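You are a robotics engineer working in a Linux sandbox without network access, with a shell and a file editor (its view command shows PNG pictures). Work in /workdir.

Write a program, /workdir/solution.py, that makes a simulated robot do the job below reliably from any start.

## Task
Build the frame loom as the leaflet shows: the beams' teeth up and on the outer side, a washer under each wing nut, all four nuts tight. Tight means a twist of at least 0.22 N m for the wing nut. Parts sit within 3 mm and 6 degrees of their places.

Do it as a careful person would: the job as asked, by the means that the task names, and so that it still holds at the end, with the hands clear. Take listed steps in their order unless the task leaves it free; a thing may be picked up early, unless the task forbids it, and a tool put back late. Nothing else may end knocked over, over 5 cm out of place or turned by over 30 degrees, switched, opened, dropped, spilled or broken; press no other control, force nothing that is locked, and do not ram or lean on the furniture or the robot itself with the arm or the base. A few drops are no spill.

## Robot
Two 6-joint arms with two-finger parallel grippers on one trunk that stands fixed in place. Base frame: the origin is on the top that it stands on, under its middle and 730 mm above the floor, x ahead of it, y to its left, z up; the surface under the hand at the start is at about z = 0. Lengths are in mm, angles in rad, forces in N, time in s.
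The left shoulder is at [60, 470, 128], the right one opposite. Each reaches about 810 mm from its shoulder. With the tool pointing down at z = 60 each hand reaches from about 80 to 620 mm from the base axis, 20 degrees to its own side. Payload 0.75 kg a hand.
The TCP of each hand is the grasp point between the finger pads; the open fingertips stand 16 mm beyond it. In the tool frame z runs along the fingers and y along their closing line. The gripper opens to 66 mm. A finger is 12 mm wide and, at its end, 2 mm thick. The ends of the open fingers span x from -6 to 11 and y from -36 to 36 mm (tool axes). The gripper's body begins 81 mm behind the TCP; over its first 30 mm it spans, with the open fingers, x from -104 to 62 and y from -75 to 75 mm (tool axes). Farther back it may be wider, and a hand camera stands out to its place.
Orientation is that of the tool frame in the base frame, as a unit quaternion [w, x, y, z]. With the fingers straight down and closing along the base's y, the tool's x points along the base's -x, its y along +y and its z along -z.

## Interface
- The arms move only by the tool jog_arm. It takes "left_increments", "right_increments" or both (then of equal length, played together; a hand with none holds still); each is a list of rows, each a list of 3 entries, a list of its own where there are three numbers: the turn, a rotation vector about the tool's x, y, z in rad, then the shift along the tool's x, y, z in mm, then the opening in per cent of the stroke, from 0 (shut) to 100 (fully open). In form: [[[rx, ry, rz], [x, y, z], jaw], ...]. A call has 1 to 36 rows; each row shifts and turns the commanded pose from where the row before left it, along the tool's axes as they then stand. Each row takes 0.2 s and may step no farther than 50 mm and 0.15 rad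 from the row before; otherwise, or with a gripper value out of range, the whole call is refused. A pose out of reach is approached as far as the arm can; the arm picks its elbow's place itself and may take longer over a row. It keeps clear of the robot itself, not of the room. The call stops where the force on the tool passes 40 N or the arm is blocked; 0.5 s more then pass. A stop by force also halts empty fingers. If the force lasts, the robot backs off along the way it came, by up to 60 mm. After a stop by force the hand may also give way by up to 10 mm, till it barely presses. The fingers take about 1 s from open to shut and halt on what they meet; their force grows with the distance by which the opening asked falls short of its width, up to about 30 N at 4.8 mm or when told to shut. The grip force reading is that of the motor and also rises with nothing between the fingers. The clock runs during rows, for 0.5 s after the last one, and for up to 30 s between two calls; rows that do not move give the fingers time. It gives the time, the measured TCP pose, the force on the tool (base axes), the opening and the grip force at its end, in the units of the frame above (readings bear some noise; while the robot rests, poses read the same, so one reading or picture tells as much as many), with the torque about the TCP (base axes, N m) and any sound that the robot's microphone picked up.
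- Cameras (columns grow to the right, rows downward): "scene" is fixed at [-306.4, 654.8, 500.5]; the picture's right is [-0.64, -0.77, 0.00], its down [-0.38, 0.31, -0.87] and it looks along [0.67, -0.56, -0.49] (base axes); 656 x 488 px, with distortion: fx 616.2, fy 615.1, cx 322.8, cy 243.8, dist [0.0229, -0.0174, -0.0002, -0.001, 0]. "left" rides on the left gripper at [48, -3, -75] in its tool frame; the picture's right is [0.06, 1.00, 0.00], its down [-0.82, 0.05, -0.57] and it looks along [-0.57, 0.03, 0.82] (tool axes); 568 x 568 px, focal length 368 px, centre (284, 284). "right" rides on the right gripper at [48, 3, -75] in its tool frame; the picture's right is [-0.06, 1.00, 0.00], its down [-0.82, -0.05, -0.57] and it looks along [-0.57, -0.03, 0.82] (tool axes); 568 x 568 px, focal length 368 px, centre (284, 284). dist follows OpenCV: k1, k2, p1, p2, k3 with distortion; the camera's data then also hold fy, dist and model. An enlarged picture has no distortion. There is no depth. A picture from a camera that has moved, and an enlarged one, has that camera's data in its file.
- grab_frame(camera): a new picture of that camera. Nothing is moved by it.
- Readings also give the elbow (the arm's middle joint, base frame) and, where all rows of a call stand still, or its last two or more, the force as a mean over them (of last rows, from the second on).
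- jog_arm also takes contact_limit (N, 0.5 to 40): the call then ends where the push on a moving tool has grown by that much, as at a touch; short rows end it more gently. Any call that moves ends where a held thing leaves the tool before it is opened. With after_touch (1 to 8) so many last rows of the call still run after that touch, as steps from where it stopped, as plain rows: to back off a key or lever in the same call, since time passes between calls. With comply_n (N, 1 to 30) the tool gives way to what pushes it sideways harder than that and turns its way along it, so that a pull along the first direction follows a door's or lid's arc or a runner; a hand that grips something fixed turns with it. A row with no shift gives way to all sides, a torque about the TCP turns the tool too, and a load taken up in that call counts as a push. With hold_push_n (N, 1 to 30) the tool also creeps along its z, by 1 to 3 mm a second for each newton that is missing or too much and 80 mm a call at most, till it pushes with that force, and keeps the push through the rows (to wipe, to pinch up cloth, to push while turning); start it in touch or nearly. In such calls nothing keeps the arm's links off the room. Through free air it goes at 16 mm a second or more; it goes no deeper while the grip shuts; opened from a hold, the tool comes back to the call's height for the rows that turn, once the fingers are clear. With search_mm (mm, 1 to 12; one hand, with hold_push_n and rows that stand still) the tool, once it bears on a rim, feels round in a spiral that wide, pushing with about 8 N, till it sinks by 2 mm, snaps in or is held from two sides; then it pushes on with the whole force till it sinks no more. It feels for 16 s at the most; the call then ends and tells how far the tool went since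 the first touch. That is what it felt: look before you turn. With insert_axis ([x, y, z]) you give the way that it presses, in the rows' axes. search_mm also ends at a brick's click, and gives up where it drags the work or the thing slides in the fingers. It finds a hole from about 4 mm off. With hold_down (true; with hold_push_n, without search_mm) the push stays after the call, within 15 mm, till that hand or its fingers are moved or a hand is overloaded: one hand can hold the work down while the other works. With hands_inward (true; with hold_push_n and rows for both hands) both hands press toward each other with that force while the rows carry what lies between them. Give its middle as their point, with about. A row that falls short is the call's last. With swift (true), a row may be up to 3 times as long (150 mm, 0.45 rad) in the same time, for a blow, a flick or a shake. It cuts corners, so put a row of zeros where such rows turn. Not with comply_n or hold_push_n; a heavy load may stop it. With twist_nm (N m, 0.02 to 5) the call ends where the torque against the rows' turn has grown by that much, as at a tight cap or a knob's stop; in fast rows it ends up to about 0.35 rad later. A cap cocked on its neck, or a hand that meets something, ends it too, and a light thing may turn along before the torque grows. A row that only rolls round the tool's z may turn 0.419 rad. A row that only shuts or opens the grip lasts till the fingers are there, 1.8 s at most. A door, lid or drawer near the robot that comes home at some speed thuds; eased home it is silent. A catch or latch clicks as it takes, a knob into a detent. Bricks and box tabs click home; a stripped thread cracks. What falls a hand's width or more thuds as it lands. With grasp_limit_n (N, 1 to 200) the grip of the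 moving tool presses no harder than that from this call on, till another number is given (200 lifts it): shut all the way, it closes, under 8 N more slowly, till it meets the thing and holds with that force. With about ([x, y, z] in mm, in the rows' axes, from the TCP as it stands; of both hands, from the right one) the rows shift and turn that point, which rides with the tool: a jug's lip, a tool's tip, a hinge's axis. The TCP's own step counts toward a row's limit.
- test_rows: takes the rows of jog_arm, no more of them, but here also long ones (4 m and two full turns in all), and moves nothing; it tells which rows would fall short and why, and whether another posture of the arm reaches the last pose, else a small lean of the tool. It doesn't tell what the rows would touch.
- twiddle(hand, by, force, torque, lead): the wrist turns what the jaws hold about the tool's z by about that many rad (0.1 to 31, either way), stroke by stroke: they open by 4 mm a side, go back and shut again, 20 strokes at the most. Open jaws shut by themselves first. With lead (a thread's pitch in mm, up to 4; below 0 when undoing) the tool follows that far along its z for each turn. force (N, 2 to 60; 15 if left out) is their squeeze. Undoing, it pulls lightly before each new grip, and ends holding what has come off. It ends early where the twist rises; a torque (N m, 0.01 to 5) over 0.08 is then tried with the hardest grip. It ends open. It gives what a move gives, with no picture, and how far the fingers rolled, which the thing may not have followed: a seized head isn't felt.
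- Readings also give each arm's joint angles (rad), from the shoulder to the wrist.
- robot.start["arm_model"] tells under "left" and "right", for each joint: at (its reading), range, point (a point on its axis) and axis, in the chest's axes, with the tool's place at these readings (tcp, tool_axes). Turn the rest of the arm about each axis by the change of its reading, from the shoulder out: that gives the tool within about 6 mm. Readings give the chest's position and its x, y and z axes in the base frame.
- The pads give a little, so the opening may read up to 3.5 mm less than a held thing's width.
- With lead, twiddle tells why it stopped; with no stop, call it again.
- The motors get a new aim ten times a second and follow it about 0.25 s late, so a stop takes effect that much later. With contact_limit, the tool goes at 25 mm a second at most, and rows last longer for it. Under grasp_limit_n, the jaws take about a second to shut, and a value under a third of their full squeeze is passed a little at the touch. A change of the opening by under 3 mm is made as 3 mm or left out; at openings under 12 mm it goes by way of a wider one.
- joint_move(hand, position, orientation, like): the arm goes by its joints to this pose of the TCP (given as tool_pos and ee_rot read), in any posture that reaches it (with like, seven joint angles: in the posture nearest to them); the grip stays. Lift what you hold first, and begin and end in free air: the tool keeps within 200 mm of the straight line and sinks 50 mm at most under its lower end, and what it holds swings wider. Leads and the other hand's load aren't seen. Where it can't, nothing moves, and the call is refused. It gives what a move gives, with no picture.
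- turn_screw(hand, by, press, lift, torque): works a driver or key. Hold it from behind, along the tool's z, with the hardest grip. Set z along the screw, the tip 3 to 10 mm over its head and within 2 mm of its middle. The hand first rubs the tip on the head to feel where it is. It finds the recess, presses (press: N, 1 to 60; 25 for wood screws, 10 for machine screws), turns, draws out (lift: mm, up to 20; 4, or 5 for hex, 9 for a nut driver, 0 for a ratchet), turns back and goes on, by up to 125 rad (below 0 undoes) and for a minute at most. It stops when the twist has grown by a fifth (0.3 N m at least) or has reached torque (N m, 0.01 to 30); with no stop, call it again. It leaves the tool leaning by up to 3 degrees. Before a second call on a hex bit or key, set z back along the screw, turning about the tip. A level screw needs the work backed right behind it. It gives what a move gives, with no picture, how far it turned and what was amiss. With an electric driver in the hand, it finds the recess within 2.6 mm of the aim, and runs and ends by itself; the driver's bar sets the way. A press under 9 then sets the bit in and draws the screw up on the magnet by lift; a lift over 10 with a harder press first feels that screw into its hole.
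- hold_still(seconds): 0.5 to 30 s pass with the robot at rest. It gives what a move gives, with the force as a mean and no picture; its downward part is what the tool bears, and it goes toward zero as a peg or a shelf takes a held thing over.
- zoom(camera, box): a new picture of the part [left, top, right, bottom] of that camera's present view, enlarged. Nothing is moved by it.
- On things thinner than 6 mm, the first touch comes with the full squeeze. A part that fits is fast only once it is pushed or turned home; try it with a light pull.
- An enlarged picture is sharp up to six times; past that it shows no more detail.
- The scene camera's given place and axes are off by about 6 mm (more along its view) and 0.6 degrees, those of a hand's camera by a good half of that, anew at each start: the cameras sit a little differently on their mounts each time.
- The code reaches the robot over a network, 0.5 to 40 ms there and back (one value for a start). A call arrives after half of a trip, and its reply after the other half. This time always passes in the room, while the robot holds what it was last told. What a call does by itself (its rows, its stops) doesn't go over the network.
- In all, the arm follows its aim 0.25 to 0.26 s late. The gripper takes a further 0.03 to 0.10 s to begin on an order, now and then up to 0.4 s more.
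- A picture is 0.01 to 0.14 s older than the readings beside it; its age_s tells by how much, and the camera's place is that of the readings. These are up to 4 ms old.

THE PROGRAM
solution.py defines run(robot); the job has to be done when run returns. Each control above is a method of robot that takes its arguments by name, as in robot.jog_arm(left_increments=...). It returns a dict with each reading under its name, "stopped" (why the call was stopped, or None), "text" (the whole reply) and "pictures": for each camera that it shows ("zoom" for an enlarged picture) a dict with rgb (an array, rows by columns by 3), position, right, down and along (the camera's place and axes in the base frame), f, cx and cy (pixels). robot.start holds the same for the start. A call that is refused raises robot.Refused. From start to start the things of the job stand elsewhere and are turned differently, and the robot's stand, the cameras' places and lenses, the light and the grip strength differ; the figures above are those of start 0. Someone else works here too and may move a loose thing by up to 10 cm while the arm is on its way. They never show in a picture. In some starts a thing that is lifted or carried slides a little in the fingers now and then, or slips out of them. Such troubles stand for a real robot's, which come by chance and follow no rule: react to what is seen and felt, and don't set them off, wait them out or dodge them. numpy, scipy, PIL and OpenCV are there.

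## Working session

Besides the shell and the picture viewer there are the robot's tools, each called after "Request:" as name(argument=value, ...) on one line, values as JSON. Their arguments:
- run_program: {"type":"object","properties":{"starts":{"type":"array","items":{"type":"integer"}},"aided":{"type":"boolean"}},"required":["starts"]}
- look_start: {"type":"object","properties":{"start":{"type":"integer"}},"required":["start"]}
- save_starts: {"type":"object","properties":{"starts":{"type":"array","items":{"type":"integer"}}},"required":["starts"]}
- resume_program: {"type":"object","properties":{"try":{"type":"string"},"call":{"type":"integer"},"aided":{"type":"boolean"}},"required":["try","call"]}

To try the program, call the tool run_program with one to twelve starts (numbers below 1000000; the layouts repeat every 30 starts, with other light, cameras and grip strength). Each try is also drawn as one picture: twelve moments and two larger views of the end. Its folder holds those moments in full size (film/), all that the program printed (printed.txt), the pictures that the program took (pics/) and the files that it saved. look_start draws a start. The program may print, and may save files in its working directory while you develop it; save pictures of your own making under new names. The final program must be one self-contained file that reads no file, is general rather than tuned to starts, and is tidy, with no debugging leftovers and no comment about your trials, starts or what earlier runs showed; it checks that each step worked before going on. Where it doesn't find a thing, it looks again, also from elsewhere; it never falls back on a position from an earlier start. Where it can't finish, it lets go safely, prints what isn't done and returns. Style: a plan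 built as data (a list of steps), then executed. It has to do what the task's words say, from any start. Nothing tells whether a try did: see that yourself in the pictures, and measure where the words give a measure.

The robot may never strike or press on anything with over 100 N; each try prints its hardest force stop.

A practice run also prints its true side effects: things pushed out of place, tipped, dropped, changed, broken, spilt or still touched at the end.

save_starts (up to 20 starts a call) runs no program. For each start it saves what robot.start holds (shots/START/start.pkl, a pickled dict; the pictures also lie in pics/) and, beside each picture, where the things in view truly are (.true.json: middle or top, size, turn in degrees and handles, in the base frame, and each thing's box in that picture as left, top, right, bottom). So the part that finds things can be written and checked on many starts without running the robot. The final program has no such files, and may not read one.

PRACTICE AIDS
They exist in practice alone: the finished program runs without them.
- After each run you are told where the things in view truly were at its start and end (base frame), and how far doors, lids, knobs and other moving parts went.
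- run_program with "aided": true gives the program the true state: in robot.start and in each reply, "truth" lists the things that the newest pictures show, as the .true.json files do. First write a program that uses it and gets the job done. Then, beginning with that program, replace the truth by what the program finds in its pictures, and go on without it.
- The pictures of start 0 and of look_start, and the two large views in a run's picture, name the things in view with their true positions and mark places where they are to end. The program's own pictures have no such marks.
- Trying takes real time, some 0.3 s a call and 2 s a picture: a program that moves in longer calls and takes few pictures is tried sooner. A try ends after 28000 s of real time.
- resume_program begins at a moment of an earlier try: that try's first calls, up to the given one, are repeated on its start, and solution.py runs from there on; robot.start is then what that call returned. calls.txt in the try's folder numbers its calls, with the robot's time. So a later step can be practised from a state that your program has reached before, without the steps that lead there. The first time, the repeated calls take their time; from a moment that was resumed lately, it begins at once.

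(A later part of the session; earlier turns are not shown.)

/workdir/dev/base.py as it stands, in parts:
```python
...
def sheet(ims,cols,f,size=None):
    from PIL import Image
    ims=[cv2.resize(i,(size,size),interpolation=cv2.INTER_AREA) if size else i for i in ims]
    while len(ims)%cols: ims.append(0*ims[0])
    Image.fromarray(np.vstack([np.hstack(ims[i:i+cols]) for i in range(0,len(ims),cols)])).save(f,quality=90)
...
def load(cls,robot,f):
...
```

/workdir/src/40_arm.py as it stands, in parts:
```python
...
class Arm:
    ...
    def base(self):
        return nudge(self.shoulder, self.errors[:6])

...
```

```bash
cd /workdir && cat src/50_bench.py src/60_hands.py
```

```text
# ---------------------------------------------------------------- what lies on the bench

FLOOR = (90, -330), (610, 520)


class Thing:
    """A thing whose pose is kept relative to its parent: the table (None), a hand or the frame."""

    def __init__(self, kind, T):
        self.kind, self.shape, self.parent, self.local, self.lost = kind, kind.shape, None, T, False

    @property
    def T(self):
        return self.local if self.parent is None else self.parent.T @ self.local

    @property
    def middle(self):
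        return apply(self.T, self.shape.middle)

    @property
    def upright(self):
        return self.T[2, 2] > 0.8

    @property
    def known(self):
        return not (self.lost or getattr(self.parent, 'lost', False))

    def attach(self, parent, T):
        self.parent, self.local = parent, T if parent is None else inv(parent.T) @ T

    def footprints(self):
        return [outline_of(apply(self.T, points))
                for points in (self.shape.corners if self.kind is STAND else [self.shape.tips])]


def outline_of(points, rim=0.0):
    """The convex outline of the points on the table, with a rim."""
    around = rim * np.array([rot_z(a)[0, :2] for a in np.arange(8) * np.pi / 4])
    return cv2.convexHull((points[:, None, :2] + around).reshape(-1, 2).astype(np.float32))[:, 0]


def levelled(T):
    return flat(T[0, 3], T[1, 3], yaw_of(T))


def squared(T):
    """The orientation of T, turned the least so that its steepest axis is plumb."""
    steepest = T[:3, np.argmax(abs(T[2, :3]))]
    axis = np.cross(steepest * np.sign(steepest[2]), EZ)
    return rot(unit(axis) * np.arcsin(norm(axis))) @ T[:3, :3]


class Bench:
    """Finds the things and keeps track of them."""

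    def __init__(self):
        self.things, self.sights = [Thing(STAND, np.eye(4))], []

    def all(self, kind):
        return [thing for thing in self.things if thing.kind is kind]

    def missing(self, kind):
        return kind.count - sum(not thing.lost for thing in self.all(kind))

    def blockers(self, but):
        return [(thing.shape, thing.T) for thing in self.things if thing is not but and thing.known]

    def floor_plan(self, skip, reserved):
        """A function that tells how far points are from the things, the reserved outlines and the border."""
        corner, free = np.array(FLOOR[0]), np.zeros(np.ptp(FLOOR, axis=0)[::-1] // 2, np.uint8)
        free[1:-1, 1:-1] = 1
        for outline in [o for thing in self.things if thing is not skip for o in thing.footprints()] + list(reserved):
            cv2.fillConvexPoly(free, ((outline - corner) / 2).round().astype(np.int32), 0)
        distances = 2 * cv2.distanceTransform(free, cv2.DIST_L2, 5)

        def spare(points):
            i = np.clip((points[..., :2] - corner) / 2, 0, np.array(free.shape[::-1]) - 1).round().astype(int)
            return distances[i[..., 1], i[..., 0]]

        return spare

    def clearance(self, shape, T, skip=(), most=15.0):
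        """How near the shape at T comes to the things, up to most."""
        centre, skin = apply(T, shape.middle), None
        for thing in self.things:
            if thing in skip or norm(thing.middle - centre) > shape.size + thing.shape.size + most:
                continue
            to_thing = inv(thing.T) @ T
            most = thing.shape.distance(apply(to_thing, shape.skin), most)
            most = shape.distance(apply(inv(to_thing), thing.shape.skin), max(most, 0)) if most > 0 else most
            if most <= 0:
                break
        return most

    def unexplained(self, view, but=None, through=(BOARD,)):
        free = ~view.blocked
        for thing in self.things:
            if thing is not but and thing.known and thing.kind not in through:
                free &= ~view.cover(thing.shape, thing.T, 4 if thing.shape.size > 150 else 2)
        return free

    def level_at(self, kind, view, pixel):
        """The height at which a thing lies that shows at this pixel."""
        levels = [0.0]
        for thing in self.things:
            if kind.shape.size < 50 and thing.known and thing.kind in (FRAME, BOARD, WARP_BEAM):
                for corners in thing.shape.corners:
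                    top = apply(thing.T, corners)
                    point = view.ground(pixel, top[:, 2].max() + kind.shape.middle[2])
                    if np.ptp(corners, axis=0)[:2].min() > 20 and cv2.pointPolygonTest(outline_of(top), point[:2], False) > 0:
                        across = apply(inv(thing.T), view.ground(pixel, 17))[0]
                        railed = kind is WASHER and thing.kind is BOARD and abs(abs(across) - 32) < 9
                        levels.append(top[:, 2].max() + 8 * railed)
        return max(levels)

    def detect(self, view, kind, spread, free, blockers=()):
        """Fits of the kind to the patches of its colour."""
        free, fits = free.copy(), []
        for _, point in patches(view, kind, free, 0)[:kind.count + 3]:
            if any(kind.shape.distance(apply(inv(f.T), [point]), 8) < 8 for f in fits):
                continue
            pixel = view.pixels(point)[0]
            level = self.level_at(kind, view, pixel)
            point = view.ground(pixel, level + kind.shape.middle[2])
            tries = [Fit(kind.shape, T, spread(T), [view], kind.shape.size / 10 + 1, blockers)
                     for T in match(view, kind, point, free, level)]
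            for f in sorted(tries, key=lambda f: -f.count * f.share)[:1]:
                f.shows, f.fill = filling(view, kind, f.T, free)
                TRACE.append((kind.name, f.share, f.shows, f.fill, f.count, apply(f.T, kind.shape.middle), view, f.T))
                if f.share > 0.5 and f.shows > 0.45 and f.fill > 0.55:
                    fits.append(f)
                    free &= ~view.cover(kind.shape, f.T, 2)
        return fits

    def sight_fingers(self, arm, views):
        """In the mean of many pictures the fingers stand out against an even ground."""
        mean = sum(view.rgb.astype(np.float32) for view in views) / len(views)
        view = View(dict(rgb=mean, f=views[0].f, cx=views[0].c[0] + 0.5, cy=views[0].c[1] + 0.5), arm.grey)
        view.q, view.opening = views[0].q, views[0].opening
        arm.place(view).blocked[:] = False
        spread = spread_about(view.tool, view.T[:3, 3], 4, 0.4)
        f = Fit(hand_shape(view.opening, False, 0.5), view.tool, spread, [view], 8)
        TRACE.append(('finger', f.share))
        if f.share > 0.7:
            self.sights.append(Sight(arm, view, None, f.T, spread_of(0.1, 0.15, 0.5, 0.5)))
            calibrate(self.sights)
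            arm.calibrated = True

    def sight_marks(self, arm, view, kinds):
        """Calibrates the arm further on those big things of which there is only one."""
        def spread(T):
            return spread_about(T, view.T[:3, 3], 8, 4)

        for kind in kinds:
            arm.place(view)
            known = self.all(kind)
            settled = len({id(sight.q) for sight in self.sights if sight.arm is arm and sight.thing}) > 2
            fits = [Fit(kind.shape, thing.T, spread(thing.T), [view], 14) for thing in known]
            fits = [f for f in fits if f.share > 0.6 and f.count > 60]
            if not fits and not (known and settled):
                fits = self.detect(view, kind, spread, self.unexplained(view, *known))
            for f in fits[:1]:
                thing = known[0] if known else Thing(kind, levelled(f.T))
                if abs(wrap(yaw_of(f.T) - yaw_of(thing.T))) > np.pi / 2:
                    f.T = f.T @ flat(0, 0, np.pi)
                if norm(gap(f.T, thing.T) / [90, 90, 90, 0.3, 0.3, 0.3]) < 1:
                    floor = spread_about(f.T, view.T[:3, 3], *((0.15, 0.03) if kind is FRAME else (0.4, 0.1)))
                    self.things += [] if known else [thing]
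                    self.sights.append(Sight(arm, view, thing, f.T, f.covariance + floor))
                    calibrate(self.sights)
        view.cache.clear()

    def find_leaflet(self, views):
        """The leaflet's foot is a long border between the table and what looks white from everywhere."""
        cells = np.stack(np.meshgrid(np.arange(250, 850, 5.0), np.arange(-450, 600, 5.0), 0), -1)[:, :, 0]
        white, looks = 0, 0.5
        for view in views:
            at = view.pixels(cells)[0].astype(np.float32)
            free = (~view.blocked).astype(np.float32)
            white = white + cv2.remap(view.likeness(PAPER) * free, at, None, cv2.INTER_LINEAR)
            looks = looks + cv2.remap(free, at, None, cv2.INTER_LINEAR)
            view.cache.clear()
        x, y = np.meshgrid(np.arange(-20, 21) * 5.0, np.arange(-52, 53) * 5.0)
        peaks = []
        for yaw in rad(np.arange(-16, 17, 2)):
            deep, wide = x * np.cos(yaw) + y * np.sin(yaw), abs(y * np.cos(yaw) - x * np.sin(yaw))
            stencil = 2 * ((deep > 0) & (deep < 25) & (wide < 210)) - ((abs(deep) < 25) & (wide < 245))
            score = cv2.matchTemplate((white / looks).astype(np.float32), stencil.astype(np.float32), cv2.TM_CCORR)
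            _, best, _, (i, j) = cv2.minMaxLoc(score)
            peaks.append((best / (stencil > 0).sum(), flat(*cells[j + 52, i + 20, :2], yaw)))
        best, T = max(peaks, key=lambda peak: peak[0])
        if best > 0.15:
            f = Fit(LEAFLET.shape, T, spread_of(15, 1, 0.3, 3), views, 15, self.blockers(None))
            self.things.append(Thing(LEAFLET, f.T if f.share > 0.5 else T))
            for view in views:
                view.cache.clear()

    def gather(self, views, through=(BOARD,)):
        """Adds the things that are missing and show in these pictures, also on top of the kinds in through."""
        for kind, view in product(KINDS, views):
            if self.missing(kind):
                free = self.unexplained(view, through=[other for other in through if other is not kind])
                for f in self.detect(view, kind, kind.spread, free, self.blockers(None))[:self.missing(kind)]:
                    if len(self.all(kind)) < kind.count:
                        self.things.append(Thing(kind, f.T))
                    else:
                        lost = [thing for thing in self.all(kind) if thing.lost]
                        thing = min(lost, key=lambda thing: norm(thing.T[:3, 3] - f.T[:3, 3]))
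                        note('found', thing, gap(thing.T, f.T))
                        thing.attach(None, f.T)
                        thing.lost = False
                view.cache.clear()
        for board in self.all(BOARD):
            railed = list(filter(self.on_rail, self.all(WASHER)))
            if sum(apply(inv(board.T), washer.middle)[0] for washer in railed) > 0:
                board.local = board.local @ flat(0, 0, np.pi)
            for washer in railed:
                washer.local = pose(board.T[:3, :3], washer.T[:3, 3])

    def on_rail(self, thing):
        return thing.kind is WASHER and thing.parent is None and thing.middle[2] > 12 and any(
            (abs(apply(inv(board.T), thing.middle)) < [45, 90, 30]).all() for board in self.all(BOARD))

    def doubt(self, view):
        """Marks the loose things as lost that ought to show in this picture and do not."""
        for thing in self.things:
            if thing.kind in KINDS and thing.known and thing.parent is None:
                free = self.unexplained(view, thing)
                shows, fill = filling(view, thing.kind, thing.T, free)
                if shows > 0.5 and fill < 0.65:
                    f = Fit(thing.shape, thing.T, thing.kind.spread(thing.T), [view], 8, self.blockers(thing))
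                    thing.lost = f.share < 0.4
                    note('doubt', thing, shows, fill, f.share)


TRACE = []


# ---------------------------------------------------------------- reaching and looking

# x, y (mirrored for the right arm), z; heading, pitch and roll of the hand in degrees
HIGH_STATIONS = [(326, 133, 361, 155, 30, 0), (433, 257, 311, -155, 35, 0), (326, 377, 341, -155, 30, 0),
                 (189, 205, 312, -155, 25, 0), (176, 109, 295, 90, 15, 0), (337, 220, 325, 0, 0, 0)]
LOW_STATIONS = [(390, 190, 205, -55, 5, 10), (340, 150, 205, 60, 0, -10), (300, 230, 140, 0, -15, 0),
                (290, 110, 160, 40, 15, 15), (320, 140, 150, -25, -5, -18), (410, 240, 125, 70, 10, 0),
                (410, 230, 125, -75, 10, 0), (250, 130, 125, 20, -20, 0)]
PARKED = (260, 470, 230, 0, 0, 0)


class Trouble(Exception):
    """Something did not go as planned; the step looks again and tries anew."""


def pointing(p, yaw, pitch=0.0, roll=0.0):
    """A pose of the tool with the fingers down; at yaw 0 its camera is on the robot's side."""
    return pose(rot_z(yaw) @ np.diag([-1.0, 1, -1]) @ rot_y(pitch) @ rot_x(roll), p)


def heading(arm, point):
    return np.arctan2(point[1] - arm.shoulder[1, 3], point[0] - arm.shoulder[0, 3])


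def station(arm, x, y, z, yaw, pitch, roll):
    side = 1 if arm.side == 'left' else -1
    return pointing((x, side * y, z), heading(arm, (x, side * y)) + side * rad(yaw), rad(pitch), side * rad(roll))


def strain(arm, *poses):
    """How awkward the worst of the poses is for the arm; infinite out of reach."""
    worst = 0.0
    for q in map(arm.solve, poses):
        if q is None or q[4] < 0.3 or q[2] < 0.6:
            return np.inf
        worst = max(worst, 4 * max(0, 1.1 - q[2]) + max(0, abs(q[5]) - 2.2) + 2 * max(0, 0.7 - q[4]) + 0.5 * abs(q[3]))
    return worst


class Eyes(Bench):
    """Takes the two hands and their cameras round among the things."""

    def __init__(self, robot):
        super().__init__()
        self.robot = robot
        self.left, self.right = self.arms = Arm(robot, 'left'), Arm(robot, 'right')

    def room(self, arm, T, jaw, most):
        """How near the hand at T, and what it holds, come to the other things."""
        most = self.clearance(hand_shape(round(jaw)), T, [arm.held], most)
        return self.clearance(arm.held.shape, T @ arm.held.local, [arm.held], most) if arm.held else most

    def over(self, arm, T, height):
        """Joint angles for T lifted till all of the hand is at this height, and drawn in if need be."""
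        low = min([lowest(hand_shape(STROKE), T)] + ([lowest(arm.held.shape, T @ arm.held.local)] if arm.held else []))
        inward = -rot_z(heading(arm, T[:3, 3])) @ EX
        for back in range(0, 200, 15):
            q = arm.solve(shift(*(back * inward + max(0, height - low) * EZ)) @ T)
            if q is not None and q[2] > 0.55:
                return q
        return None

    def travel(self, arm, T, jaw=None):
        """Takes the hand to T, over whatever lies between; the other hand makes way first."""
        if norm(T[:2, 3] - station(arm, *PARKED)[:2, 3]) > 1:
            self.park(self.left if arm is self.right else self.right)
        goal = arm.solve(T)
        widest, routes = max(arm.opening, jaw or 0), []
        middle = station(arm, 340, 250, 190, 0, 0, 0)
        for height, via in ((30, []), (62, []), (85, []), (140, []), (140, [middle]), (220, [middle])):
            stops = [arm.q] + [self.over(arm, P, height) for P in (arm.T, *via, T)] + [goal]
            if all(q is not None for q in stops):
                way = [arm.tool_at(q) for a, b in zip(stops[1:], stops[2:-1]) for q in joint_steps(a, b, 20)]
                room = min(min(self.room(arm, P, widest, 14), lowest(hand_shape(STROKE), P)) for P in way)
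                routes.append((room, stops))
                if room >= 14:
                    break
        if not routes:
            raise Trouble('a place is out of reach')
        room, stops = max(routes, key=lambda route: route[0])
        note('travel', arm.side, T, 'room', room, len(routes))
        for a, b in zip(stops, stops[1:]):
            if abs(a - b).max() > 0.004:
                arm.swing(b, jaw=jaw if a is not stops[0] else None)
        if jaw is not None and arm.jaw != jaw:
            arm.grip(jaw)

    def park(self, arm):
        if norm(arm.T[:2, 3] - station(arm, *PARKED)[:2, 3]) > 60:
            self.travel(arm, station(arm, *PARKED))

    def survey(self):
        """Calibrates both arms on the things while looking round, and finds all the things."""
        views = []
        for arm in self.arms:
            arm.swing(arm.solve(station(arm, *PARKED)), jaw=STROKE)
        for arm, marks in zip(self.arms, ((FRAME, STICK, BAR), (BOARD, FRAME, STICK))):
            own = []
            for stop in HIGH_STATIONS + LOW_STATIONS:
                arm.swing(arm.solve(station(arm, *stop)))
                arm.rest()
                own.append(arm.look())
            arm.swing(arm.solve(station(arm, *PARKED)))
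            self.sight_fingers(arm, own)
            for view in own:
                self.sight_marks(arm, view, marks)
            views += [(arm, view) for view in own]
        views = [arm.place(view) for arm, view in views]
        self.find_leaflet(views)
        self.gather(views)

    def lookouts(self, point):
        """Poses from which a camera sees the table round the point, then those that take in all of it."""
        near = []
        for arm, yaw in product(self.arms, range(-150, 151, 50)):
            T = pointing((0, 0, 0), heading(arm, point) + rad(yaw), rad(20))
            T = shift(point[0], point[1]) @ T @ arm.mount @ shift(z=-270) @ inv(arm.mount)
            if strain(arm, T) < 1.5 and self.room(arm, T, STROKE, 30) >= 30:
                near.append((strain(arm, T) + abs(yaw) / 200, arm, T))
        near = [way[1:] for way in sorted(near, key=lambda way: way[0])]
        return near[:5:2] + [(arm, station(arm, *stop)) for stops in (HIGH_STATIONS, LOW_STATIONS)
                             for arm in self.arms for stop in stops]

    def review(self, arm):
        """Brings what is known up to date with a picture from where the hand is."""
        arm.rest()
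        view = arm.look()
        self.doubt(view)
        self.gather([view])
        self.gather([view], (BOARD, FRAME, WARP_BEAM))

    def search(self, kind):
        """Looks round till all things of the kind are known."""
        lost = [thing.middle for thing in self.all(kind) if thing.lost]
        for arm, T in self.lookouts(lost[0] if lost else (300, 0)):
            if not self.missing(kind):
                break
            if not arm.held:
                self.travel(arm, T, STROKE)
                self.review(arm)

    def fit(self, thing, view, guess, spread, mm):
        """Corrects the thing's pose by a picture; tells whether it was there."""
        f = Fit(thing.shape, guess, spread, [view], mm, self.blockers(thing))
        note('fit', view, thing, f)
        if f.share < 0.55 or f.count < 30:
            return False
        thing.attach(thing.parent, f.T)
        return True

    def locate(self, arm, thing):
        """Measures a thing that lies under the hand."""
        arm.rest()
        for look in range(2):
            spread = spread_of(4, 0.15 if thing.kind is WASHER else 1, 4 if thing.kind is NUT else 0.3, 5)
            if self.fit(thing, arm.look(apply(thing.T, thing.shape.tips), 6), thing.T, spread, 6):
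                if thing.upright and thing.T[2, 2] > np.cos(rad(8)):
                    thing.local = pose(squared(thing.T), thing.T[:3, 3])
                return
            thing.lost, was = True, thing.T
            if not look:
                self.review(arm)
            if thing.lost or norm(gap(was, thing.T) / [15, 15, 15, 0.6, 0.6, 9]) > 1:
                break
        raise Trouble('the %s is not where it was' % thing.kind.name)

    def locate_held(self, arm):
        """Measures how the thing lies in the fingers, in which it may have slid."""
        thing, axes = arm.held, np.kron(np.eye(2), arm.T[:3, :3])
        spin = 5 if thing.kind is NUT else 1
        deep, roll = (0.15, 1) if thing.kind is WASHER else (2, 0.5 if thing.shape.size < 50 else 0.1)
        tight = axes @ np.diag(np.r_[2, 0.4, deep, rad([roll, 4, spin])] ** 2) @ axes.T
        loose = axes @ np.diag(np.r_[8, 0.6, 4, rad([2, 15, 2 * spin])] ** 2) @ axes.T

        def glance(rim):
            return arm.look(apply(thing.T, thing.shape.tips), rim)

        if not self.fit(thing, glance(3), thing.T, tight, 3.5):
            view, was = glance(20), thing.T
            fits = [Fit(thing.shape, nudge(was, axes @ np.r_[x, 0, 0, 0, rad(pitch), 0]), loose, [view], 9)
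                    for x in (0, -8, 8) for pitch in (0, -20, 20)]
            thing.attach(arm, max(fits, key=lambda f: f.share * f.count).T)
            if not self.fit(thing, glance(3), thing.T, loose, 3.5):
                thing.attach(arm, was)
                raise Trouble('the %s does not lie well in the hand' % thing.kind.name)
        note('in hand', thing.local)


# ---------------------------------------------------------------- picking up and putting down

HOVER = 45.0
RELAY = np.array([270.0, 0, 0])


class Hold:
    """A way to take a thing: the arm, one of its kind's grips, which way round, and the hand's pitch."""

    def __init__(self, arm, thing, grip, sense, pitch):
        self.arm, self.thing, self.grip, self.sense, self.pitch = arm, thing, grip, sense, pitch
        self.jaw = grip.width + 14
        T = self.T
        self.cost = strain(arm, T, shift(z=HOVER) @ T) + abs(pitch) * 1.2

    @property
    def T(self):
        place = self.thing.T
        across = self.sense * place[:3, :3] @ self.grip.axis
        down = unit(across * across[2] - EZ)
        R = np.c_[np.cross(across, down), across, down] @ rot_y(self.pitch)
        T = pose(R, apply(place, self.grip.point)) @ inv(self.grip.pad)
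        floor = lowest(self.thing.shape, place) + (-1.8 if self.thing.kind is WASHER else 1.0)
        return shift(z=max(0, floor - lowest(hand_shape(self.grip.width + 4, False), T))) @ T

    @property
    def local(self):
        return inv(self.T) @ self.thing.T


class Hands(Eyes):
    """Carries things from place to place."""

    def holds(self, arms, thing, use, pitches=(0,)):
        """The ways in which the arms reach the thing, easiest first."""
        grips = [grip for grip in thing.kind.grips[:1 if self.on_rail(thing) else None]
                 if use in (grip.use, MOVING) and abs(thing.T[2, :3] @ grip.axis) < 0.6]
        ways = [Hold(arm, thing, grip, sense, rad(pitch))
                for grip, arm, sense, pitch in product(grips, arms, (1, -1), pitches)]
        return sorted((hold for hold in ways if hold.cost < np.inf), key=lambda hold: hold.cost + 0.5 * hold.grip.use)

    def admits(self, T, jaw, width, skip):
        """Whether there is room for the hand to come down to T and shut there."""
        hand = hand_shape(round(jaw))
        return apply(T, hand.tips)[hand.tips[:, 2] < -60, 2].min() > 8 and all(
            self.clearance(shape, shift(z=up) @ T, skip, 3) > 1.5
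            for shape, up in ((hand, 2), (hand_shape(width), 2), (hand, 20), (hand, HOVER)))

    def fits_in(self, hold, skip=()):
        """Whether there is room for the hold, with the fingers opened a little less if need be."""
        for spare in (14, 9, 6):
            hold.jaw = hold.grip.width + spare
            if self.admits(hold.T, hold.jaw, hold.grip.width, [hold.thing, *skip]):
                return True
        return False

    def lower(self, arm, T, last=(6, 2, 0)):
        """Comes down on T in shorter and shorter steps, each of which corrects the one before."""
        arm.line(shift(z=13) @ T, 15)
        for up in last:
            arm.creep(shift(z=up) @ T, TIP)

    def pick(self, hold):
        arm, thing, width = hold.arm, hold.thing, hold.grip.width
        self.travel(arm, shift(z=HOVER) @ hold.T, min(STROKE, width + 30))
        self.locate(arm, thing)
        if strain(arm, hold.T) == np.inf or not self.fits_in(hold):
            raise Trouble('the %s does not lie as it seemed to' % thing.kind.name)
        arm.line(shift(z=27) @ hold.T, jaw=hold.jaw)
        self.lower(arm, hold.T)
        note('grip error', inv(hold.T) @ arm.T)
        arm.grip(0)
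        note('opening', arm.opening, width)
        if not width - 4.5 < arm.opening < width + 1.5:
            arm.grip(hold.jaw)
            arm.line(shift(z=HOVER) @ arm.T)
            raise Trouble('the fingers missed the %s' % thing.kind.name)
        local = inv(arm.T) @ thing.T
        point, across = apply(local, hold.grip.point), local[:3, :3] @ hold.grip.axis
        turn = np.cross(across, EY) * np.sign(across[1])
        thing.parent, thing.local = arm, pose(rot(turn), point * [1, 0, 1]) @ shift(*-point) @ local
        arm.held, arm.width = thing, arm.opening

    def release(self, arm, parent=None, spare=12):
        thing, arm.held = arm.held, None
        thing.attach(parent, thing.T)
        arm.grip(min(STROKE, arm.opening + spare))
        arm.line(shift(z=HOVER) @ arm.T, 20)

    def put(self, arm, place):
        """Sets what the hand holds down at this pose."""
        thing = arm.held
        self.travel(arm, shift(z=22) @ place @ inv(thing.local))
        arm.rest()
        self.locate_held(arm)
        T = place @ inv(thing.local)
        self.lower(arm, shift(z=max(0, -lowest(hand_shape(thing.kind.grips[0].width), T)) - 1.2) @ T, (4, 0))
        place = grounded(thing.shape, pose(squared(place), place[:3, 3]))
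        self.release(arm)
        thing.attach(None, place)

    def berths(self, thing, attitude, near, reserved):
        """Free places for the thing in this attitude, at any yaw; those near the point and with much room first."""
        spare, shape = self.floor_plan(thing, reserved), thing.shape
        cells = np.stack(np.meshgrid(*[np.arange(*span, 12.0) for span in np.transpose(FLOOR)], 0), -1).reshape(-1, 3)
        cells = cells[spare(cells) > 20]
        places = []
        for turn in range(-180, 180, 30):
            rest = grounded(shape, pose(rot_z(rad(turn)) @ attitude) @ shift(*-shape.middle))
            room = spare(cells[:, None] + apply(rest, shape.skin[::len(shape.skin) // 60 + 1])).min(1)
            cost = norm((cells - near)[:, :2], axis=1) + 3 * np.maximum(0, 28 - room) + abs(turn) / 6
            places += [(cost[i], cells[i], rest) for i in np.nonzero(room > 13)[0]]
        for _, cell, rest in sorted(places, key=lambda place: place[0])[:900]:
            yield shift(*cell) @ rest

    def berth(self, arm, thing, local, width, attitude, near, wanted, reserved=()):
        """The best of the berths at which the arm can set the thing down, held so, and which is wanted."""
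        for place in self.berths(thing, attitude, near, reserved):
            T = place @ inv(local)
            if strain(arm, T, shift(z=HOVER) @ T) < 1.2:
                there = Thing(thing.kind, grounded(thing.shape, pose(squared(place), place[:3, 3])))
                if wanted(there) and self.admits(T, width + 12, width, [thing]):
                    return place
        return None

    def move(self, thing, near, wanted, reserved=()):
        """Takes the thing to a berth near the point; tells whether there was a way."""
        for hold in self.holds(self.arms, thing, MOVING, (0, -20, 20, -36, 36)):
            if hold.cost < 3.5 and self.fits_in(hold):
                place = self.berth(hold.arm, thing, hold.local, hold.grip.width, squared(thing.T), near, wanted, reserved)
                if place is not None:
                    note('MOVE', thing, hold.arm.side, thing.middle, '->', place)
                    self.pick(hold)
                    self.put(hold.arm, place)
                    return True
        return False

    def slants(self, thing, skip=()):
        """Holds of a thing on its side with the hand leaning over its top, so that it can be stood up."""
        ways = self.holds(self.arms, thing, TURNING, (-36, -29, 29, 36))
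        ways = [hold for hold in ways if hold.T[:3, 2] @ thing.T[:3, 2] < 0 and hold.cost < 2.2]
        for hold in sorted(ways, key=lambda hold: hold.cost - abs(hold.pitch) * 3):
            if self.fits_in(hold, skip):
                yield hold

    def stand_up(self, thing, near, wanted):
        """Sets a thing that lies on its side upright near the point; tells whether there was a way."""
        for hold in self.slants(thing):
            local = hold.local
            attitude = (pointing((0, 0, 0), 0, -np.sign(hold.pitch) * rad(36)) @ local)[:3, :3]
            if attitude[2, 2] > np.cos(rad(26 if thing.kind is NUT else 20)):
                place = self.berth(hold.arm, thing, local, hold.grip.width, attitude, near, wanted)
                if place is not None:
                    note('STAND', thing, hold.arm.side, deg(hold.pitch), deg(np.arccos(attitude[2, 2])), thing.middle, '->', place)
                    self.pick(hold)
                    self.put(hold.arm, place)
                    return True
        return False
```

```bash
cd /workdir && cat src/70_loom.py dev/base.py dev/x014.py
```

```text
# ---------------------------------------------------------------- the loom

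REACH = 535.0
PECKS = [(0, 0), (0, 0), (1, 0), (-1, 0), (0, 1), (0, -1), (1.2, 1.2), (-1.2, -1.2), (-1.2, 1.2), (1.2, -1.2)]


class Seat:
    """A part's place on the frame, the yaws in which it fits, and how far it slides on to get there."""

    def __init__(self, kind, x, y, z, yaws, depth):
        self.kind, self.depth = kind, depth
        self.poses = [flat(x, y, rad(yaw), z) for yaw in yaws]


class Loom(Hands):
    """Mounts the parts on the frame. The left hand mounts; the right hand passes it what lies on its side."""

    @property
    def frame(self):
        return self.all(FRAME)[0]

    def loose(self, kind):
        things = [thing for thing in self.all(kind) if thing.parent is None and not thing.lost]
        return sorted(things, key=lambda thing: norm(thing.middle - self.frame.middle))

    def seating(self, seat, local):
        """The pose in the frame at which the left hand best seats a part that it holds so, and the strain."""
        ways = []
        for place in seat.poses:
            T = self.frame.T @ place @ inv(local)
            cost = strain(self.left, T, shift(z=seat.depth + 30) @ T)
            if cost < np.inf:
                cost += 0.4 * (1 + T[:3, 0] @ unit(self.frame.middle - T[:3, 3]))
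                cost += 9 * (seat.kind is NUT and self.left.solve(T)[5] > -0.4)
                ways.append((cost, T, place))
        for cost, T, place in sorted(ways, key=lambda way: way[0]):
            if self.clearance(hand_shape(STROKE), T, [thing for thing in self.things if thing.kind in KINDS]) > 8:
                return place, cost
        return None, np.inf

    def mounting_hold(self, thing, seat, most, skip=()):
        """A hold of the left hand with which the thing can go straight to its seat."""
        if thing.upright:
            for hold in self.holds([self.left], thing, MOUNTING):
                if hold.cost < most and self.fits_in(hold, skip) and self.seating(seat, hold.local)[1] < 3:
                    return hold
        return None

    def fetch(self, seat):
        """Gets a part for the seat into the left hand."""
        for _ in range(5):
            if not self.loose(seat.kind):
                self.search(seat.kind)
            things = self.loose(seat.kind)
            for thing in things:
                hold = self.mounting_hold(thing, seat, 1.6)
                if hold:
                    return self.pick(hold)
            if not self.prepare(things, seat):
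                break
        raise Trouble('no %s can be taken' % seat.kind.name)

    def prepare(self, things, seat):
        """Makes one move that brings one of the things nearer to being mounted; tells whether there was one."""
        def ready(there):
            return self.mounting_hold(there, seat, 0.7, [thing])

        def slanting(there):
            return any(abs(hold.pitch) > 0.6 and hold.cost < 1.5 for hold in self.slants(there, [thing]))

        for thing in things:
            if self.move(thing, RELAY if thing.shape.size < 50 else thing.middle, ready) if thing.upright else self.stand_up(thing, RELAY, ready):
                return True
        for thing in things:
            if not thing.upright and self.move(thing, thing.middle, slanting):
                return True
        return False

    def locate_frame(self, arm, view):
        guess = levelled(self.frame.T)
        spread = spread_about(guess, view.T[:3, 3], 1.5, 0.3) + spread_of(3, 0, 0, 1.5)
        if not any(self.fit(self.frame, view, guess, spread * (mm / 5) ** 2, mm) for mm in (5, 16)):
            self.frame.lost = True
            raise Trouble('the frame is not where it was')

    def approach(self, seat):
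        """Carries the part to just over its seat; gives a function for the hand's pose at a height over it."""
        arm, thing = self.left, self.left.held
        place = self.seating(seat, thing.local)[0]
        if place is None:
            raise Trouble('the %s cannot be seated as it is held' % thing.kind.name)

        def goal(up):
            return shift(z=up) @ self.frame.T @ place @ inv(thing.local)

        aside = 0 if thing.shape.size < 25 else 16 * np.sign(goal(0)[:3, 1] @ (goal(0)[:3, 3] - self.frame.middle))
        self.travel(arm, goal(seat.depth + 22) @ shift(y=aside))
        arm.rest()
        self.locate_held(arm)
        self.locate_frame(arm, arm.look(apply(self.frame.T @ place, thing.shape.tips), 45))
        arm.line(goal(seat.depth + 21))
        return goal

    def height(self, goal):
        return apply(self.left.T, TIP)[2] - apply(goal(0), TIP)[2]

    def mount(self, seat):
        """Fetches a part and slides it on to its bolts or pegs, or into its slots."""
        arm = self.left
        self.fetch(seat)
        thing = arm.held
        for peck in PECKS:
            goal = self.approach(seat)
            self.lower(arm, shift(*peck) @ goal(seat.depth), (7.5, 4.5, 2.3))
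            arm.creep(shift(*peck) @ goal(seat.depth - 5.5), TIP, 1.2)
            note('PECK', thing, peck, self.height(goal) - seat.depth, np.array(arm.robot.last['left_force']))
            if self.height(goal) < seat.depth - 3:
                for _ in range(2):
                    arm.creep(goal(-1.5), TIP, 3)
                    if self.height(goal) < 1:
                        break
                note('HOME', self.height(goal), np.array(arm.robot.last['left_force']))
                if self.height(goal) < 2.5:
                    break
            arm.line(shift(z=seat.depth + 15 - self.height(goal)) @ arm.T, 6)
        else:
            raise Trouble('the %s does not go on' % thing.kind.name)
        self.release(arm, self.frame)
        self.confirm(thing, seat)

    def confirm(self, thing, seat):
        """Sees that the part sits in its seat."""
        arm = self.left
        place = min(seat.poses, key=lambda place: norm(gap(place, thing.local)[3:]))
        thing.local = place
        arm.rest()
        view = arm.look(apply(thing.T, thing.shape.tips), 40)
        self.locate_frame(arm, view)
        seen = self.fit(thing, view, thing.T, spread_of(1.5, 0.3, 0.5, 1.5), 4)
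        note('CONFIRM', thing, seen, inv(place) @ thing.local)
        if not seen or norm(gap(place, thing.local) / [2.5, 2.5, 2.5, 0.08, 0.08, 0.08]) > 1:
            thing.attach(None, thing.T)
            thing.lost = not seen
            raise Trouble('the %s does not sit in its place' % thing.kind.name)
        thing.local = place

    def workable(self, T, reach):
        """Whether the left hand can turn right round over each bolt of a frame at T."""
        bolts = apply(T, [(x, y, BEAM_TOP + 16) for x, y in BOLTS])
        spans = norm(bolts[:, :2] - self.left.shoulder[:2, 3], axis=1)
        fixed = [thing for thing in self.things if thing.kind not in KINDS]
        return spans.max() < reach and spans.min() > 230 and all(
            thing.shape.distance(apply(inv(thing.T), [bolt + up * EZ]), 200) > 120
            for thing in fixed for bolt in bolts for up in (85, 140))

    def frame_berth(self):
        """A workable place for the frame with little in its way; also what it sweeps over, and what lies there."""
        frame, ways = self.frame, []
        start = outline_of(apply(frame.T, frame.shape.tips))
        others = [(thing, thing.footprints()) for thing in self.things if thing is not frame and thing.parent is None]
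        for x, y, turn in product(range(-180, 41, 10), range(-20, 221, 10), (0, -12, 12, -24, 24)):
            T = levelled(nudge(frame.T, np.r_[x, y, 0, 0, 0, rad(turn)]))
            if self.workable(T, REACH):
                sweep = outline_of(np.vstack([start, outline_of(apply(T, frame.shape.tips), 14)]))
                met = [thing for thing, outlines in others
                       if any(cv2.intersectConvexConvex(sweep, outline)[0] > 0 for outline in outlines)]
                if all(thing.kind.grips for thing in met):
                    cost = np.hypot(x, y) + 2 * abs(turn) + sum(50 + thing.shape.size / 2 for thing in met)
                    ways.append((cost, T, sweep, met))
        if not ways:
            raise Trouble('there is no place for the frame')
        return min(ways, key=lambda way: way[0])[1:]

    def draw_frame(self):
        """Slides the frame to where the left hand reaches all of it, clearing its way first."""
        arm, frame = self.left, self.frame
        for _ in range(8):
            if self.workable(frame.T, REACH + 14):
                return
            place, sweep, met = self.frame_berth()
            note('FRAME', frame.T, '->', place, *met)
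            if met:
                wider = [outline_of(sweep, 8)]
                if not any(self.move(thing, thing.middle, lambda there: True, wider) for thing in met):
                    break
                continue
            holds = [hold for hold in self.holds([arm], frame, MOVING) if self.fits_in(hold)
                     and strain(arm, place @ inv(hold.local)) < 1.5]
            if not holds:
                break
            self.pick(holds[0])
            arm.line(place @ inv(frame.local), 8, learn=False)
            self.release(arm)
            frame.local = levelled(frame.T)
            arm.rest()
            self.locate_frame(arm, arm.look())
        raise Trouble('the frame cannot be brought within reach')
import sys,os,pickle,time,glob,json
for _f in sorted(glob.glob('/workdir/src/[1-8]*.py')): exec(compile(open(_f).read(),_f,'exec'))
np.set_printoptions(precision=2,suppress=True,linewidth=160)
def draw(v,s,T,im=None,col=(0,255,0),k=1):
    im=cv2.resize(v.rgb,None,fx=k,fy=k,interpolation=cv2.INTER_CUBIC) if im is None else im
    eye=apply(inv(T),v.T[:3,3]);X,o,m=s.outline(eye);X=X[m];m=~s.hides(eye,X+.2*o[m],s.owner[m],-.1);at,d=v.pixels(apply(T,X[m]))
    for u in np.round((at[d>5]+.5)*k-.5).astype(int):
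        if 0<=u[0]<im.shape[1] and 0<=u[1]<im.shape[0]: im[u[1],u[0]]=col
    return im
def sheet(ims,cols,f,size=None):
    from PIL import Image
    ims=[cv2.resize(i,(size,size),interpolation=cv2.INTER_AREA) if size else i for i in ims]
    while len(ims)%cols: ims.append(0*ims[0])
    Image.fromarray(np.vstack([np.hstack(ims[i:i+cols]) for i in range(0,len(ims),cols)])).save(f,quality=90)
def loadviews(run,tag,arm):
    out=[]
    for d in pickle.load(open(f'/workdir/runs/{run}/views.pkl','rb')):
        if d['tag']==tag and d['side']==arm.side:
            v=View(dict(rgb=cv2.imdecode(d['rgb'],1),f=d['f'],cx=d['c'][0]+.5,cy=d['c'][1]+.5),arm.grey);v.q=d['q'];v.opening=d['opening'];out.append(arm.place(v))
    return out
class Spy:
    """counts calls so that a state can be saved for resume_program"""
    def __init__(s,r): s.r=r;s.n=0;s.start=r.start;s.Refused=r.Refused;s.last=r.start;s.truth=[]
    def __getattr__(s,k):
        if k.startswith('__'): raise AttributeError(k)
        f=getattr(s.r,k)
        def g(*a,**o):
            s.n+=1;x=f(*a,**o)
            if 'clock' in x: s.last=x
            s.reply=x;s.truth=x.get('truth',s.truth)
            return x
        return g
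SPY=[None];LOGF=[None]
def fmt(x):
    if isinstance(x,np.ndarray) and x.shape==(4,4): return '(%.1f %.1f %.1f|%.1f %.1f %.1f)'%(*x[:3,3],*deg(rot_log(x[:3,:3])))
    if isinstance(x,np.ndarray): return '['+' '.join('%.2f'%v for v in x.ravel())+']'
    if isinstance(x,(float,np.floating)): return '%.2f'%x
    if isinstance(x,Thing): return x.kind.name
    return str(x)
def note(what,*a):
    n=SPY[0].n if SPY[0] else 0
    if a and isinstance(a[0],View):
        v,t,f=a[:3];os.makedirs('fits',exist_ok=True)
        im=draw(v,t.shape,t.T,col=(255,0,0));cv2.imwrite(f'fits/{n:04d}.jpg',draw(v,t.shape,f.T,im)[...,::-1])
        a=(t,'share',f.share,int(f.count),gap(t.T,f.T)*[1,1,1,57.3,57.3,57.3],*a[3:])
    with open('log.txt','a') as o: print(n,'t%.0f'%(SPY[0].last['clock'] if SPY[0] else 0),what,*map(fmt,a),file=o)
ALLK=KINDS+[LEAFLET,STAND]
def save(job,name):
    th=job.things;A=list(job.arms)
    ref=lambda x:None if x is None else ('arm',A.index(x)) if x in A else ('thing',th.index(x))
    d=dict(n=SPY[0].n,things=[(ALLK.index(t.kind),ref(t.parent),{k:v for k,v in vars(t).items() if k not in('kind','shape','parent')}) for t in th],
      arms=[({k:v for k,v in vars(a).items() if k not in('robot','held')},ref(a.held)) for a in A],
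      sights=[(ref(s.arm),ref(s.thing),s.q,s.seen,s.weight) for s in job.sights if s.thing is None or s.thing in th],
      job={k:v for k,v in vars(job).items() if k not in('things','sights','left','right','arms','robot')})
    pickle.dump(d,open(f'state_{name}.pkl','wb'));note('SAVED',name)
def load(cls,robot,f):
    d=pickle.load(open(f,'rb'));job=cls.__new__(cls);job.robot=robot;robot.n=d['n'];vars(job).update(d['job'])
    A=job.left,job.right=job.arms=tuple(Arm.__new__(Arm) for _ in range(2));th=job.things=[Thing(ALLK[k],np.eye(4)) for k,_,_ in d['things']]
    de=lambda r:None if r is None else (A if r[0]=='arm' else th)[r[1]]
    for t,(_,p,v) in zip(th,d['things']): vars(t).update(v);t.parent=de(p)
    for a,(v,h) in zip(A,d['arms']): vars(a).update(v);a.held=de(h);a.robot=robot
    job.sights=[]
    for a,t,q,seen,w in d['sights']:
        s=Sight.__new__(Sight);s.arm,s.thing,s.q,s.seen,s.weight=de(a),de(t),q,seen,w;job.sights.append(s)
    return job
exec(open('/workdir/dev/base.py').read())
def run(robot):
    robot=SPY[0]=Spy(robot);job=Loom(robot);job.survey();save(job,'survey')
    note('missing',[k.name for k in KINDS if job.missing(k)])
    F=job.frame;s=np.sign(F.T[1,0])
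    try:
        job.mount(Seat(WARP_BEAM,130*s,0,RAIL,[0 if s>0 else 180],27));save(job,'beam1')
        job.draw_frame();save(job,'drawn')
        job.mount(Seat(WARP_BEAM,-130*s,0,RAIL,[180 if s>0 else 0],27));save(job,'beam2')
        job.mount(Seat(WASHER,*BOLTS[0],BEAM_TOP,range(0,360,30),12));save(job,'washer1')
        seat=Seat(NUT,*BOLTS[0],BEAM_TOP+1.6,range(0,360,30),10.4)
        job.fetch(seat);job.approach(seat);save(job,'nut')
    except (Trouble,Stopped) as e: note('TROUBLE',e);print(e)
```

```bash
cd /workdir && cat dev/refine.py; ls runs/012_start1 runs/017_start1 runs/017_start1/pics runs/014_start1 | head -70; python3 -c "
import json
d=json.load(open('shots/1/pics/000_scene.true.json'))
print(json.dumps(d)[:1500])"
```

```text
def refine(make,P,free,items,rounds=4,reaches=(4,3),sig=3.0):
    """items: list of dict(views=[..],T=..,spread=..,guess=..,blockers=..)"""
    P=dict(P);P00=dict(P)
    for it in range(rounds):
        s=make(P);ds={}
        for k in free:
            for e in (1e-4,-1e-4):
                ds[k]=(make({**P,k:P[k]+e}),e)
                if len(ds[k][0].X)==len(s.X): break
        A=np.zeros((len(free),)*2);b=np.zeros(len(free));R=[]
        for o in items:
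            r=fit(s,o['guess'],o['spread'],o['views'],reaches,o.get('blockers',()),start=o['T'])
            if r is None: continue
            o['T']=T=r['T'];o['r']=r;R.append((r['rms'],r['share']))
            M=[];J=[];K=[];W=[]
            for e in r['edges']:
                m,j=misses(e,T);eye=apply(inv(T),e['view'].T[:3,3])
                K.append(np.array([(m-misses({**e,'X':ds[k][0].outline(eye,e['k'])[0]},T)[0])/ds[k][1] for k in free]).T)
                M.append(m);J.append(j);W.append(e['weight']/(1+(m/(reaches[-1]*.3))**2)**2)
            M,J,K,W=map(np.concatenate,(M,J,K,W));pr=np.linalg.inv(o['spread'])
            Hi=np.linalg.inv(J.T*W@J+pr);KJ=K.T*W@J
            A+=K.T*W@K-KJ@Hi@KJ.T;b+=K.T*W@M-KJ@Hi@(J.T*W@M+pr@gap(T,o['guess']))
        d=np.linalg.solve(A+np.eye(len(free))/sig**2,b+np.array([P00[k]-P[k] for k in free])/sig**2)
        for k,x in zip(free,d): P[k]+=x
        print('rms,share',np.mean(R,0).round(3),' '.join(f'{k}={P[k]:.2f}' for k in free))
    return P
runs/012_start1:
calls.txt
film
film.png
pics
printed.txt
solution.py
truth.pkl
views.pkl

runs/014_start1:
calls.txt
film
film.png
fits
log.txt
pics
printed.txt
solution.py
state_beam1.pkl
state_beam2.pkl
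state_drawn.pkl
state_nut.pkl
state_survey.pkl
state_washer1.pkl

runs/017_start1:
calls.txt
film
film.png
log.txt
pics
printed.txt
solution.py

runs/017_start1/pics:
308_zoom.json
308_zoom.png
315_zoom.json
315_zoom.png
320_zoom.json
320_zoom.png
{"time_s": 0.0, "things": [{"name": "loom frame", "centre": [372.0, 112.0, 23.0], "size": [300.0, 198.0, 45.0], "yaw": -94.0, "tilt": 0, "foot_top_z": [0.0, 45.0], "box": [235, 166, 388, 299]}, {"name": "warp beam", "centre": [399.0, 312.0, 12.0], "size": [30.0, 210.0, 23.0], "yaw": -87.0, "tilt": 0, "foot_top_z": [0.0, 23.0], "box": [203, 277, 326, 322]}, {"name": "warp beam", "centre": [502.0, 377.0, 12.0], "size": [30.0, 210.0, 23.0], "yaw": 83.0, "tilt": 0, "foot_top_z": [0.0, 23.0], "box": [135, 282, 251, 344]}, {"name": "washer", "centre": [344.0, -128.0, 17.0], "size": [18.0, 18.0, 2.0], "yaw": 90.0, "tilt": 0, "foot_top_z": [16.0, 18.0], "box": [358, 158, 366, 163]}, {"name": "washer", "centre": [388.0, -128.0, 17.0], "size": [18.0, 18.0, 2.0], "yaw": 90.0, "tilt": 0, "foot_top_z": [16.0, 18.0], "box": [340, 154, 347, 158]}, {"name": "washer", "centre": [432.0, -128.0, 17.0], "size": [18.0, 18.0, 2.0], "yaw": 90.0, "tilt": 0, "foot_top_z": [16.0, 18.0], "box": [322, 150, 329, 155]}, {"name": "washer", "centre": [476.0, -128.0, 17.0], "size": [18.0, 18.0, 2.0], "yaw": 90.0, "tilt": 0, "foot_top_z": [16.0, 18.0], "box": [304, 147, 311, 152]}, {"name": "heddle block", "centre": [202.0, -67.0, 20.0], "size": [64.0, 20.0, 40.0], "yaw": 84.0, "tilt": 0, "foot_top_z": [0.0, 40.0], "box": [411, 174, 428, 204]}, {"name": "heddle block", "centre": [199.0, 16.0, 20.0], "size": [64.0, 20.0, 40.0], "yaw": -13.0, "tilt": 0, "foot_top_z": [0.0, 40.0], "box": [396, 199, 430, 227]}, {
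```

```bash
cd /workdir && grep -v "creep\|travel" runs/014_start24/log.txt | tail -40 | cut -c1-200
```

```text
139 t206 fit frame share 0.91 376 [0.54 0.01 0.09 0.16 0.28 0.00]
144 t211 grip error (2.2 -0.3 2.6|0.0 0.7 -0.3)
145 t212 opening 27.50 28
150 t218 fit frame share 0.93 369 [-0.24 -0.10 0.03 0.18 0.30 -0.13]
150 t218 SAVED drawn
155 t224 fit warp beam share 0.75 403 [0.28 0.80 -1.10 0.55 0.51 0.38]
160 t229 grip error (0.5 0.2 -0.5|0.5 0.3 -0.1)
161 t230 opening 29.00 30
165 t234 fit warp beam share 0.64 268 [-0.21 0.13 -0.27 0.01 -0.20 -0.04]
165 t234 in hand (2.7 0.1 20.0|-127.1 127.0 -0.6)
166 t234 fit frame share 1.00 119 [1.55 -0.41 -0.76 -0.21 -0.30 -0.14]
172 t240 PECK warp beam (0, 0) -5.70 [0.20 0.10 1.60]
174 t243 HOME 1.67 [-2.50 3.10 13.50]
178 t246 fit frame share 0.91 178 [-0.37 0.08 0.63 0.01 -0.04 0.09]
178 t246 fit warp beam share 0.80 310 [0.55 -0.31 0.85 0.73 -0.34 -0.05]
178 t246 CONFIRM warp beam True (0.2 0.6 0.8|0.2 0.8 -0.0)
178 t246 SAVED beam2
178 t246 MOVE washer right [355.58 -121.62 16.76] -> (270.0 -6.0 0.0|0.0 0.0 -93.3)
182 t253 fit washer share 0.98 276 [-0.44 -2.01 -0.02 -0.01 0.08 5.23]
187 t258 grip error (0.2 0.4 -0.4|0.2 0.2 0.1)
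188 t259 opening 16.80 18
193 t262 fit washer share 0.84 155 [0.08 -0.17 -0.09 -0.19 6.20 0.02]
193 t262 in hand (2.7 -0.2 13.3|124.5 -124.6 -7.0)
202 t276 fit washer share 0.96 295 [1.39 0.47 -0.16 0.30 0.01 -16.18]
207 t281 grip error (-0.1 -1.3 -0.8|-0.1 0.2 -0.1)
208 t282 opening 15.80 18
212 t286 fit washer share 0.95 175 [1.01 -3.12 -0.03 1.89 0.80 0.00]
212 t286 in hand (1.1 -0.2 15.2|-0.0 -178.3 -0.1)
213 t286 fit frame share 0.90 105 [-0.54 0.13 -0.18 0.14 0.03 0.19]
219 t292 PECK washer (0, 0) -5.25 [0.20 1.50 0.80]
221 t294 HOME 1.58 [-6.90 5.60 26.80]
225 t297 fit frame share 0.78 142 [0.00 -0.45 -0.08 -0.12 0.16 -0.08]
225 t297 fit washer share 0.86 85 [0.64 -1.03 -0.03 0.12 0.04 -0.05]
225 t297 CONFIRM washer True (1.2 0.2 -0.0|0.0 0.1 -0.1)
225 t297 SAVED washer1
225 t297 STAND wing nut right -36.00 18.00 [234.00 -54.00 7.00] -> (272.4 -7.4 2.2|10.9 -18.8 -118.8)
229 t305 fit wing nut share 0.80 188 [1.16 3.46 -0.74 -14.70 -2.94 0.83]
234 t309 grip error (-1.7 -1.3 -0.3|0.4 -0.5 -0.3)
235 t311 opening 0.00 35
237 t313 TROUBLE the fingers missed the wing nut
```

```bash
cd /workdir && cat > dev/t31.py <<'E'
exec(open('/workdir/dev/base.py').read())
from PIL import Image
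fs=sorted(glob.glob('/workdir/runs/014_start1/pics/*.png'))
print([os.path.basename(f) for f in fs])
ims=[np.array(Image.open(f).convert('RGB')) for f in fs]
sheet([cv2.resize(i,(568,568)) for i in ims[:16]],4,'/workdir/tmp/a.jpg',330)
E
python3 dev/t31.py
```

```text
['000_left.png', '000_right.png', '000_scene.png', '007_left.png', '012_left.png', '015_left.png', '019_left.png', '023_left.png', '026_left.png', '030_left.png', '034_left.png', '037_left.png', '041_left.png', '044_left.png', '048_left.png', '052_left.png', '055_left.png', '061_right.png', '066_right.png', '069_right.png', '073_right.png', '077_right.png', '080_right.png', '084_right.png', '087_right.png', '091_right.png', '094_right.png', '098_right.png', '101_right.png', '105_right.png', '108_right.png', '114_zoom.png', '125_zoom.png', '126_zoom.png', '138_zoom.png', '141_zoom.png', '154_left.png', '159_zoom.png', '172_zoom.png', '173_zoom.png', '183_zoom.png', '184_zoom.png', '198_zoom.png', '202_zoom.png', '214_zoom.png', '224_zoom.png', '235_zoom.png', '236_zoom.png', '247_zoom.png', '248_zoom.png', '260_zoom.png', '264_zoom.png', '276_zoom.png', '284_zoom.png', '295_zoom.png', '296_zoom.png', '297_zoom.png', '298_zoom.png']
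```

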